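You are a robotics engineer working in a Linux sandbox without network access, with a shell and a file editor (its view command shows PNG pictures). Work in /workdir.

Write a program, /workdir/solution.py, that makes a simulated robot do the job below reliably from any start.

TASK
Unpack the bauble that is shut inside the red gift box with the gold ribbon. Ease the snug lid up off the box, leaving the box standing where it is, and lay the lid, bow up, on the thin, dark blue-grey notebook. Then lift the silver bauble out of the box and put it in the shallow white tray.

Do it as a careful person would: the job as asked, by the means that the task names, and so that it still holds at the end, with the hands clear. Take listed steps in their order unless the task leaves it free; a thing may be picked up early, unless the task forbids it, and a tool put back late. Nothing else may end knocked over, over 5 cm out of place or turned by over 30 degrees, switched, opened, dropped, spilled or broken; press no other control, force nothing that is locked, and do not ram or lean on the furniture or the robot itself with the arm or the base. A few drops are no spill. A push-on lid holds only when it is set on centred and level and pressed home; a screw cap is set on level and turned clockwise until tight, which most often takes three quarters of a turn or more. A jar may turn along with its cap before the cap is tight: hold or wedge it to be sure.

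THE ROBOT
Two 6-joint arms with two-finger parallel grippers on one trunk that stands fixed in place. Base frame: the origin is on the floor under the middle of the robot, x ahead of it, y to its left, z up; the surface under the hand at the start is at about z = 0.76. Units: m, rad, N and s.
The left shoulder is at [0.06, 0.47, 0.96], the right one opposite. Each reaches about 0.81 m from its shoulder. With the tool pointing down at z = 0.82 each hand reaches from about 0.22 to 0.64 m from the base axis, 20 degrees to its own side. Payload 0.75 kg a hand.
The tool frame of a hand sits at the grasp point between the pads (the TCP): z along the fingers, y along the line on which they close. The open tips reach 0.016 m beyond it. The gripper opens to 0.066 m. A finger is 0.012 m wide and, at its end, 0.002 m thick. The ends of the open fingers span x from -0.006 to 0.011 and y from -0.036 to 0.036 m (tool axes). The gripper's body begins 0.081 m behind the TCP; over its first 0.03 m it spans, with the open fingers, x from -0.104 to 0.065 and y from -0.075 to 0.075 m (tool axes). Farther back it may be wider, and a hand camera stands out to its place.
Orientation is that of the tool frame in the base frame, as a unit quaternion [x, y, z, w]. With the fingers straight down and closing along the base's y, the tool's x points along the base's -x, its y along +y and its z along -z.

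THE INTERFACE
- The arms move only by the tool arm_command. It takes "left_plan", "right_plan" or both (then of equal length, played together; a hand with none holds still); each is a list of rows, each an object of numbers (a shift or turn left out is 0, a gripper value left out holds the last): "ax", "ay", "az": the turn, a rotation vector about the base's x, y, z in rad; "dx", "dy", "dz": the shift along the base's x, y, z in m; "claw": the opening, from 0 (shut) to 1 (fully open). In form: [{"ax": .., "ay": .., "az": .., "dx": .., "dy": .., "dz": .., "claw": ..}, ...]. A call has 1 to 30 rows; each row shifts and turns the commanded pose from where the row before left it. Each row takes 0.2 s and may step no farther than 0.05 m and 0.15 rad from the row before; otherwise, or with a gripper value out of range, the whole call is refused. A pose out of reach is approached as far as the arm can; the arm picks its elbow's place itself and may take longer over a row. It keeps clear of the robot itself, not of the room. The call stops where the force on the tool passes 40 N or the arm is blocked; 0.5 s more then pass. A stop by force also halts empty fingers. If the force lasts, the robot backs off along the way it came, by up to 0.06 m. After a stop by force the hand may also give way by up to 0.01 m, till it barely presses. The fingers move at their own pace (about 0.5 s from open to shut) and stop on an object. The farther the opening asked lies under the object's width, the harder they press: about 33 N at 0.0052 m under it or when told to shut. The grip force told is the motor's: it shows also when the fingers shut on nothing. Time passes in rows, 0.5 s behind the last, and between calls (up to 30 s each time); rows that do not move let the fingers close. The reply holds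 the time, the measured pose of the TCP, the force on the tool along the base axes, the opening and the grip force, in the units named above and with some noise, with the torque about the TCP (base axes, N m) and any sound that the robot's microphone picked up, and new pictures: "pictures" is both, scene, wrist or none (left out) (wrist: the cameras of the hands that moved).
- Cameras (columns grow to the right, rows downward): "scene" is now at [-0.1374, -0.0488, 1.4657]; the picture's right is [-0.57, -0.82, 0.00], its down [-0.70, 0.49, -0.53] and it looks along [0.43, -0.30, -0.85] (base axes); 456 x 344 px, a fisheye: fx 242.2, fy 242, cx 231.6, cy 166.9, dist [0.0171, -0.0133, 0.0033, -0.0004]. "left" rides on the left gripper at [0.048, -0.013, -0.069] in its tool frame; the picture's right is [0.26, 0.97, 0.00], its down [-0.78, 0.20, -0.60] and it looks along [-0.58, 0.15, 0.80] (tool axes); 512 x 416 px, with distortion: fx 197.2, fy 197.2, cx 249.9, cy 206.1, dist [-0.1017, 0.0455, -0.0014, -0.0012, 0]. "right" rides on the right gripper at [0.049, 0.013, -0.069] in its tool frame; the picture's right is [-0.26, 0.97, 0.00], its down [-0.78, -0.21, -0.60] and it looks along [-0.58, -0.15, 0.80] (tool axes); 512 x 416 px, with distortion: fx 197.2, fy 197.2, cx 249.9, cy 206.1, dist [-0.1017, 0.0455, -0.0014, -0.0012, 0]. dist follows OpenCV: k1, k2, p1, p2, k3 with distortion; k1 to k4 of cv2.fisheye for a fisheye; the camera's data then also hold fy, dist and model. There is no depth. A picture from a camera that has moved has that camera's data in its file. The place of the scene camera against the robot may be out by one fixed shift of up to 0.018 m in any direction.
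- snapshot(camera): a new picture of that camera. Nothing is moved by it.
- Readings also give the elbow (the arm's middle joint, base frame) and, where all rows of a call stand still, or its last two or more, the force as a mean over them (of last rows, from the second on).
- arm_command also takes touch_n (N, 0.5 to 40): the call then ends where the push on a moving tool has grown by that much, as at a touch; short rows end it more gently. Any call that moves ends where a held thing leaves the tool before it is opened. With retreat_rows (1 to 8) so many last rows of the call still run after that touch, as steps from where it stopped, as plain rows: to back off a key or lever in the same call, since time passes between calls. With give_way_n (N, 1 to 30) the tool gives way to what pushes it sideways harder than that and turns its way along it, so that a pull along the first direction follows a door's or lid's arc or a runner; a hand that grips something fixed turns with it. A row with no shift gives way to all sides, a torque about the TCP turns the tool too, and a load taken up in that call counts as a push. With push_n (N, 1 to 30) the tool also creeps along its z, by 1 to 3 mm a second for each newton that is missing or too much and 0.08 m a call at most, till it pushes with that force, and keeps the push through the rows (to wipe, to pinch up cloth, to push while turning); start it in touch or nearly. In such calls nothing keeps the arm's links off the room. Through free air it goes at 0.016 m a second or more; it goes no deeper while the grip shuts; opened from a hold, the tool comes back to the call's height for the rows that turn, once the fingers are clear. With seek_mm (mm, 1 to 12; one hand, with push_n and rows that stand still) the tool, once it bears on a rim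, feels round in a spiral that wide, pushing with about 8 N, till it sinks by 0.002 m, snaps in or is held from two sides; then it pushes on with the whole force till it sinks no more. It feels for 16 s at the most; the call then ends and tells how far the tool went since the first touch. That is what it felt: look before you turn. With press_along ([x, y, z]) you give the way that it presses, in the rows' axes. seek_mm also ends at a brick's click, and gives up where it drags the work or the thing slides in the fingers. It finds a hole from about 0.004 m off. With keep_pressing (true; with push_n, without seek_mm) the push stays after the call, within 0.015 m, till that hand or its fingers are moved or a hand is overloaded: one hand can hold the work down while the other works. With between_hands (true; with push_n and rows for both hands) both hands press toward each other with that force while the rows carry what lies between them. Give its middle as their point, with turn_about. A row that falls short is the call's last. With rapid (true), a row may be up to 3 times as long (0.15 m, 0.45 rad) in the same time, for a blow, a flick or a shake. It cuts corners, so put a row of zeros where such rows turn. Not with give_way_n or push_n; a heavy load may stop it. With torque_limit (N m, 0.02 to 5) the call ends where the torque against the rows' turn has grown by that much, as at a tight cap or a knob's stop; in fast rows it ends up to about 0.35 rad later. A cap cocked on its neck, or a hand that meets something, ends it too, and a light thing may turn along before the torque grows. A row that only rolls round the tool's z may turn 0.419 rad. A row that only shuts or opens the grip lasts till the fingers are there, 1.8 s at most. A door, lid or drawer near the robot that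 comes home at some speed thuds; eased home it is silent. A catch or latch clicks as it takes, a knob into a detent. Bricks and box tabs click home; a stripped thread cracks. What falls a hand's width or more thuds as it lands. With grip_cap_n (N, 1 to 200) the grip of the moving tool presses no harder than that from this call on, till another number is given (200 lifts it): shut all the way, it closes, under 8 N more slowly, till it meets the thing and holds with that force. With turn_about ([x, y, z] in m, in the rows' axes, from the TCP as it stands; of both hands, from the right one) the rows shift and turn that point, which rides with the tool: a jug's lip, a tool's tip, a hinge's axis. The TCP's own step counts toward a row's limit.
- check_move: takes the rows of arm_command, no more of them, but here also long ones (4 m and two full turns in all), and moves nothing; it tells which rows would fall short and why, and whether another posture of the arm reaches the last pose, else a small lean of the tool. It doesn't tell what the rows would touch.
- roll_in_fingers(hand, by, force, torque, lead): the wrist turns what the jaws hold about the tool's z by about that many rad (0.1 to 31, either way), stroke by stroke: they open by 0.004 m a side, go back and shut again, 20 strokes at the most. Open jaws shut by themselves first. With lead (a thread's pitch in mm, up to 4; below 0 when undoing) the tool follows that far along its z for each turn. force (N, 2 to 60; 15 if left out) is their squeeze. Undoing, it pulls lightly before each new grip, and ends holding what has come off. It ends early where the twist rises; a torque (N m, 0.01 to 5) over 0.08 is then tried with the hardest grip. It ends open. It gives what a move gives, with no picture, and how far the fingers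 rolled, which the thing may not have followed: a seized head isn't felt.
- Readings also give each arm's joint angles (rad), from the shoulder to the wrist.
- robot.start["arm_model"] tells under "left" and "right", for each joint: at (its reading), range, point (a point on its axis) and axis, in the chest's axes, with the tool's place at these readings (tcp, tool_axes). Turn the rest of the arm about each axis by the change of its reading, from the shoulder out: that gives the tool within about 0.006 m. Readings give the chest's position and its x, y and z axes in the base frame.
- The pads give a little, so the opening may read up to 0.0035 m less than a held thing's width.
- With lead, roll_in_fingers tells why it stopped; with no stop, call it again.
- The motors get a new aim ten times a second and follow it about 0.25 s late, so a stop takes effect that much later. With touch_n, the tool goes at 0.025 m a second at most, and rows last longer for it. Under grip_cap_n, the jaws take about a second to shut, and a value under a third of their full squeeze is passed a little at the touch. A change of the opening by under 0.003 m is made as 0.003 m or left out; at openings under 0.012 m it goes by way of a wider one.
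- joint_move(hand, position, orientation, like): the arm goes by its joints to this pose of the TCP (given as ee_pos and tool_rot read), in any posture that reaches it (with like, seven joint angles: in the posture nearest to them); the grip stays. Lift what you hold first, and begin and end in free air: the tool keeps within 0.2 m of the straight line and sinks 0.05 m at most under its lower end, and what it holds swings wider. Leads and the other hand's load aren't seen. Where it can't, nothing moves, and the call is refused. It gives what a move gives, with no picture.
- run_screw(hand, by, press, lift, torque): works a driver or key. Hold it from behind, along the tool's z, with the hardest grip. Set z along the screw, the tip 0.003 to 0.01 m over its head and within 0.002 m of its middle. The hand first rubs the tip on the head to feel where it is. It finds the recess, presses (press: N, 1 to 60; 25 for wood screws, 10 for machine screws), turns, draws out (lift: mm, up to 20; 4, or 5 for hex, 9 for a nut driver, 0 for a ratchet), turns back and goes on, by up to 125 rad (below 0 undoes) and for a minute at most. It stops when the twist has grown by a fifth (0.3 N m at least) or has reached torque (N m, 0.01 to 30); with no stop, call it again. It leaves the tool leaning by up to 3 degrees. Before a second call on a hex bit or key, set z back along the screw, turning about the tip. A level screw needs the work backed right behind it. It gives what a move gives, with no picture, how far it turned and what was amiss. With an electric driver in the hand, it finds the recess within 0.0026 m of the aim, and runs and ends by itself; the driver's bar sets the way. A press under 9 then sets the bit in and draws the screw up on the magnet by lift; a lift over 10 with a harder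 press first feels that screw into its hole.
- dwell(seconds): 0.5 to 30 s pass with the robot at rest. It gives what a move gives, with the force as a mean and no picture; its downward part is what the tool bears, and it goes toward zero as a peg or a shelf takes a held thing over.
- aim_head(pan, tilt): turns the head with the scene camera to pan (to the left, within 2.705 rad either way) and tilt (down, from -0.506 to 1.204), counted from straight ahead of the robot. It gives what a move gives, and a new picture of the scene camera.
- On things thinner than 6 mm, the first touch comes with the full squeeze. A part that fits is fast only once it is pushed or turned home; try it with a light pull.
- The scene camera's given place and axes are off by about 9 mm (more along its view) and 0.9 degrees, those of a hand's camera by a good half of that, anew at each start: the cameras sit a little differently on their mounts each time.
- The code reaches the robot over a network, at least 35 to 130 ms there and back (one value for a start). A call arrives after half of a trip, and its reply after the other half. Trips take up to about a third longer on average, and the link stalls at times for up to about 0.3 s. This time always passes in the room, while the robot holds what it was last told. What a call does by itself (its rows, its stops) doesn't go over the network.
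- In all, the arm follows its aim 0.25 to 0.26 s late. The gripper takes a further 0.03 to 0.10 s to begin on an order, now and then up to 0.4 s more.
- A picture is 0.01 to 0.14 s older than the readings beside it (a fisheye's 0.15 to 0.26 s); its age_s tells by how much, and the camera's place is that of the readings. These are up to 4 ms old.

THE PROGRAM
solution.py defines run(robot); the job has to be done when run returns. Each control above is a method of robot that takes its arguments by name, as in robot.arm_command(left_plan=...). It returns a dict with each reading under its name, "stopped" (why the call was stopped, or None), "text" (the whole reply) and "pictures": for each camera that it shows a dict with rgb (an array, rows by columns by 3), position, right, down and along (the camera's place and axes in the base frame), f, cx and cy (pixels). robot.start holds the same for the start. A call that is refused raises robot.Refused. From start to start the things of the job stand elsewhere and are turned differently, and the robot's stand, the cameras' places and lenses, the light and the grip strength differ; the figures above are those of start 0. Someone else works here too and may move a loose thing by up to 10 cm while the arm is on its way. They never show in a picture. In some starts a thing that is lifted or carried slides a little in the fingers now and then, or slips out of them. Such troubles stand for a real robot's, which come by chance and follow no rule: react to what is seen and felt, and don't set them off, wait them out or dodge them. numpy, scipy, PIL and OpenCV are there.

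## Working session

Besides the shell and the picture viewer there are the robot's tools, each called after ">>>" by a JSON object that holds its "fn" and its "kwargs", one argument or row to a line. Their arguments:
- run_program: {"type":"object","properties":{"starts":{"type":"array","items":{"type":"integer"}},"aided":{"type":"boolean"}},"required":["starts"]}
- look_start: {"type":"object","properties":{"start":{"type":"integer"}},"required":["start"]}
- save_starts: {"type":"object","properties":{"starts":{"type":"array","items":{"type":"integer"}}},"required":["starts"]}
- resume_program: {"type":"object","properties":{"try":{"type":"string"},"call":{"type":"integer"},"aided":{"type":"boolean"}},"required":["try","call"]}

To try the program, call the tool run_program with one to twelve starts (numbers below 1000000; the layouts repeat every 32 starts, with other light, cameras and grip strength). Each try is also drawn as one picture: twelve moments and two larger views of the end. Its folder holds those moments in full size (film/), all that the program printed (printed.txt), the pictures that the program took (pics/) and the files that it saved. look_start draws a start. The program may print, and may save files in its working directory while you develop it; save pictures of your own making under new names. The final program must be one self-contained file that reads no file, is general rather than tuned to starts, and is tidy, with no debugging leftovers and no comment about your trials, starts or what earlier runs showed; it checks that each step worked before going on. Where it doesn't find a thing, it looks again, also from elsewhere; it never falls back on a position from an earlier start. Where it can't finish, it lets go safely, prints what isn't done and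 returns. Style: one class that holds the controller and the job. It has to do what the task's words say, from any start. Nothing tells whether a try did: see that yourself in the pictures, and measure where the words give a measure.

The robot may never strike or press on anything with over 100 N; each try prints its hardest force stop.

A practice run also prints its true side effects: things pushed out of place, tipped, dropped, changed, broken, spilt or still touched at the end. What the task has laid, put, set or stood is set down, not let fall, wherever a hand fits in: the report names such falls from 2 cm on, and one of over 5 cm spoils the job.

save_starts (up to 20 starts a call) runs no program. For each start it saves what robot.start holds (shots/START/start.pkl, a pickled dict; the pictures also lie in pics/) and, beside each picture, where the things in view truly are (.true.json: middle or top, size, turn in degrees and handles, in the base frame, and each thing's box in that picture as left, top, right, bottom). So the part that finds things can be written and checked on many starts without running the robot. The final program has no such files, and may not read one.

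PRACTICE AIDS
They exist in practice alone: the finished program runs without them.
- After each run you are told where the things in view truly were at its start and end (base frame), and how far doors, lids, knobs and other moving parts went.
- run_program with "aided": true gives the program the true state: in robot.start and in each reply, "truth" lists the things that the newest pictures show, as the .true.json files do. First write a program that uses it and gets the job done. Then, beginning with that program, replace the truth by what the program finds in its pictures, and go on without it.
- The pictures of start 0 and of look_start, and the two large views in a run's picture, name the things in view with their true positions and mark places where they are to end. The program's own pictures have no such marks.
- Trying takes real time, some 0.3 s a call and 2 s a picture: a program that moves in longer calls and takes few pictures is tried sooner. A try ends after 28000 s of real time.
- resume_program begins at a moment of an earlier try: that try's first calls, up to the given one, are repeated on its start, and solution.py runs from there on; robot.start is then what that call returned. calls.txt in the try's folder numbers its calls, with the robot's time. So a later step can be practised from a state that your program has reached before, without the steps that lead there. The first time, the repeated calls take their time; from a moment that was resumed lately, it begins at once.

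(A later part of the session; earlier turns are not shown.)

```bash
cd /workdir && python - <<'E'
import glob,cv2,numpy as np
ims=[]
for d in sorted(glob.glob('runs/02[123]_*')):
    im=cv2.imread(sorted(glob.glob(d+'/film/*.png'))[-1]);h,w=im.shape[:2]
    im=cv2.resize(im[int(h*.47):int(h*.8),int(w*.25):int(w*.92)],(330,124),interpolation=cv2.INTER_CUBIC);cv2.putText(im,d.split('start')[1],(3,120),0,.45,(0,255,255),1);ims.append(im)
print(len(ims));cv2.imwrite('v/m.png',np.vstack([np.hstack(ims[i:i+4]) for i in range(0,32,4)]))
E
cmp main.py solution.py && for d in runs/02[123]_*; do cmp -s $d/solution.py solution.py || echo differs $d; done; grep -nE "truth|pickle|open\(['\"][a-z]*\.|print\(|^import|^from|^class|^def |#" solution.py
```

```text
32
2:from contextlib import suppress
3:from operator import itemgetter
5:import cv2
6:import numpy as np
7:from scipy.spatial.transform import Rotation
10:class Unpacker:
39:    # Outline of one open finger, and the camera that sees it, in the right hand's tool frame.
43:    # The gripper body's corners on the side that comes down when the hand tilts.
46:    # What things look like: blocks (half length, half width, foot, top), painted one over the other
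47:    # and cut off at the table, each with the weights that it gives to a picture's colour layers.
78:    # Geometry
124:    # Pictures
226:    # Finding things
478:    # Arms
636:    # The lid
747:    # The bauble
894:    # The job
938:            print('Done: the lid lies on the notebook and the bauble in the tray.')
941:            print(f'Stopped: {trouble}.')
943:                print('Not done: the lid is not on the notebook.')
945:                print('Not done: the bauble is not in the tray.')
948:def run(robot):
```

View /workdir/v/m.png

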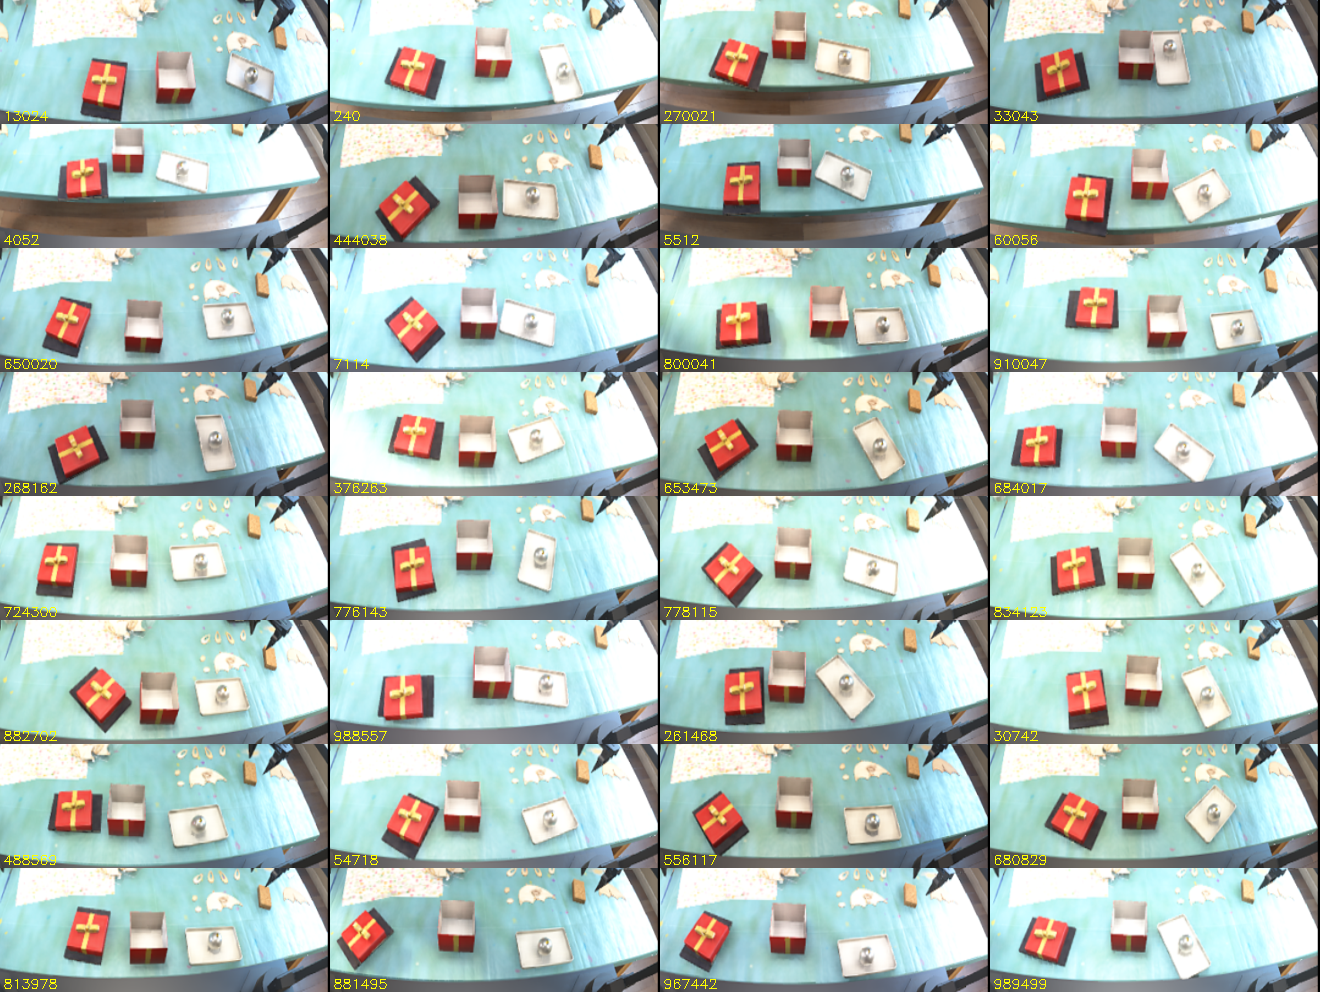

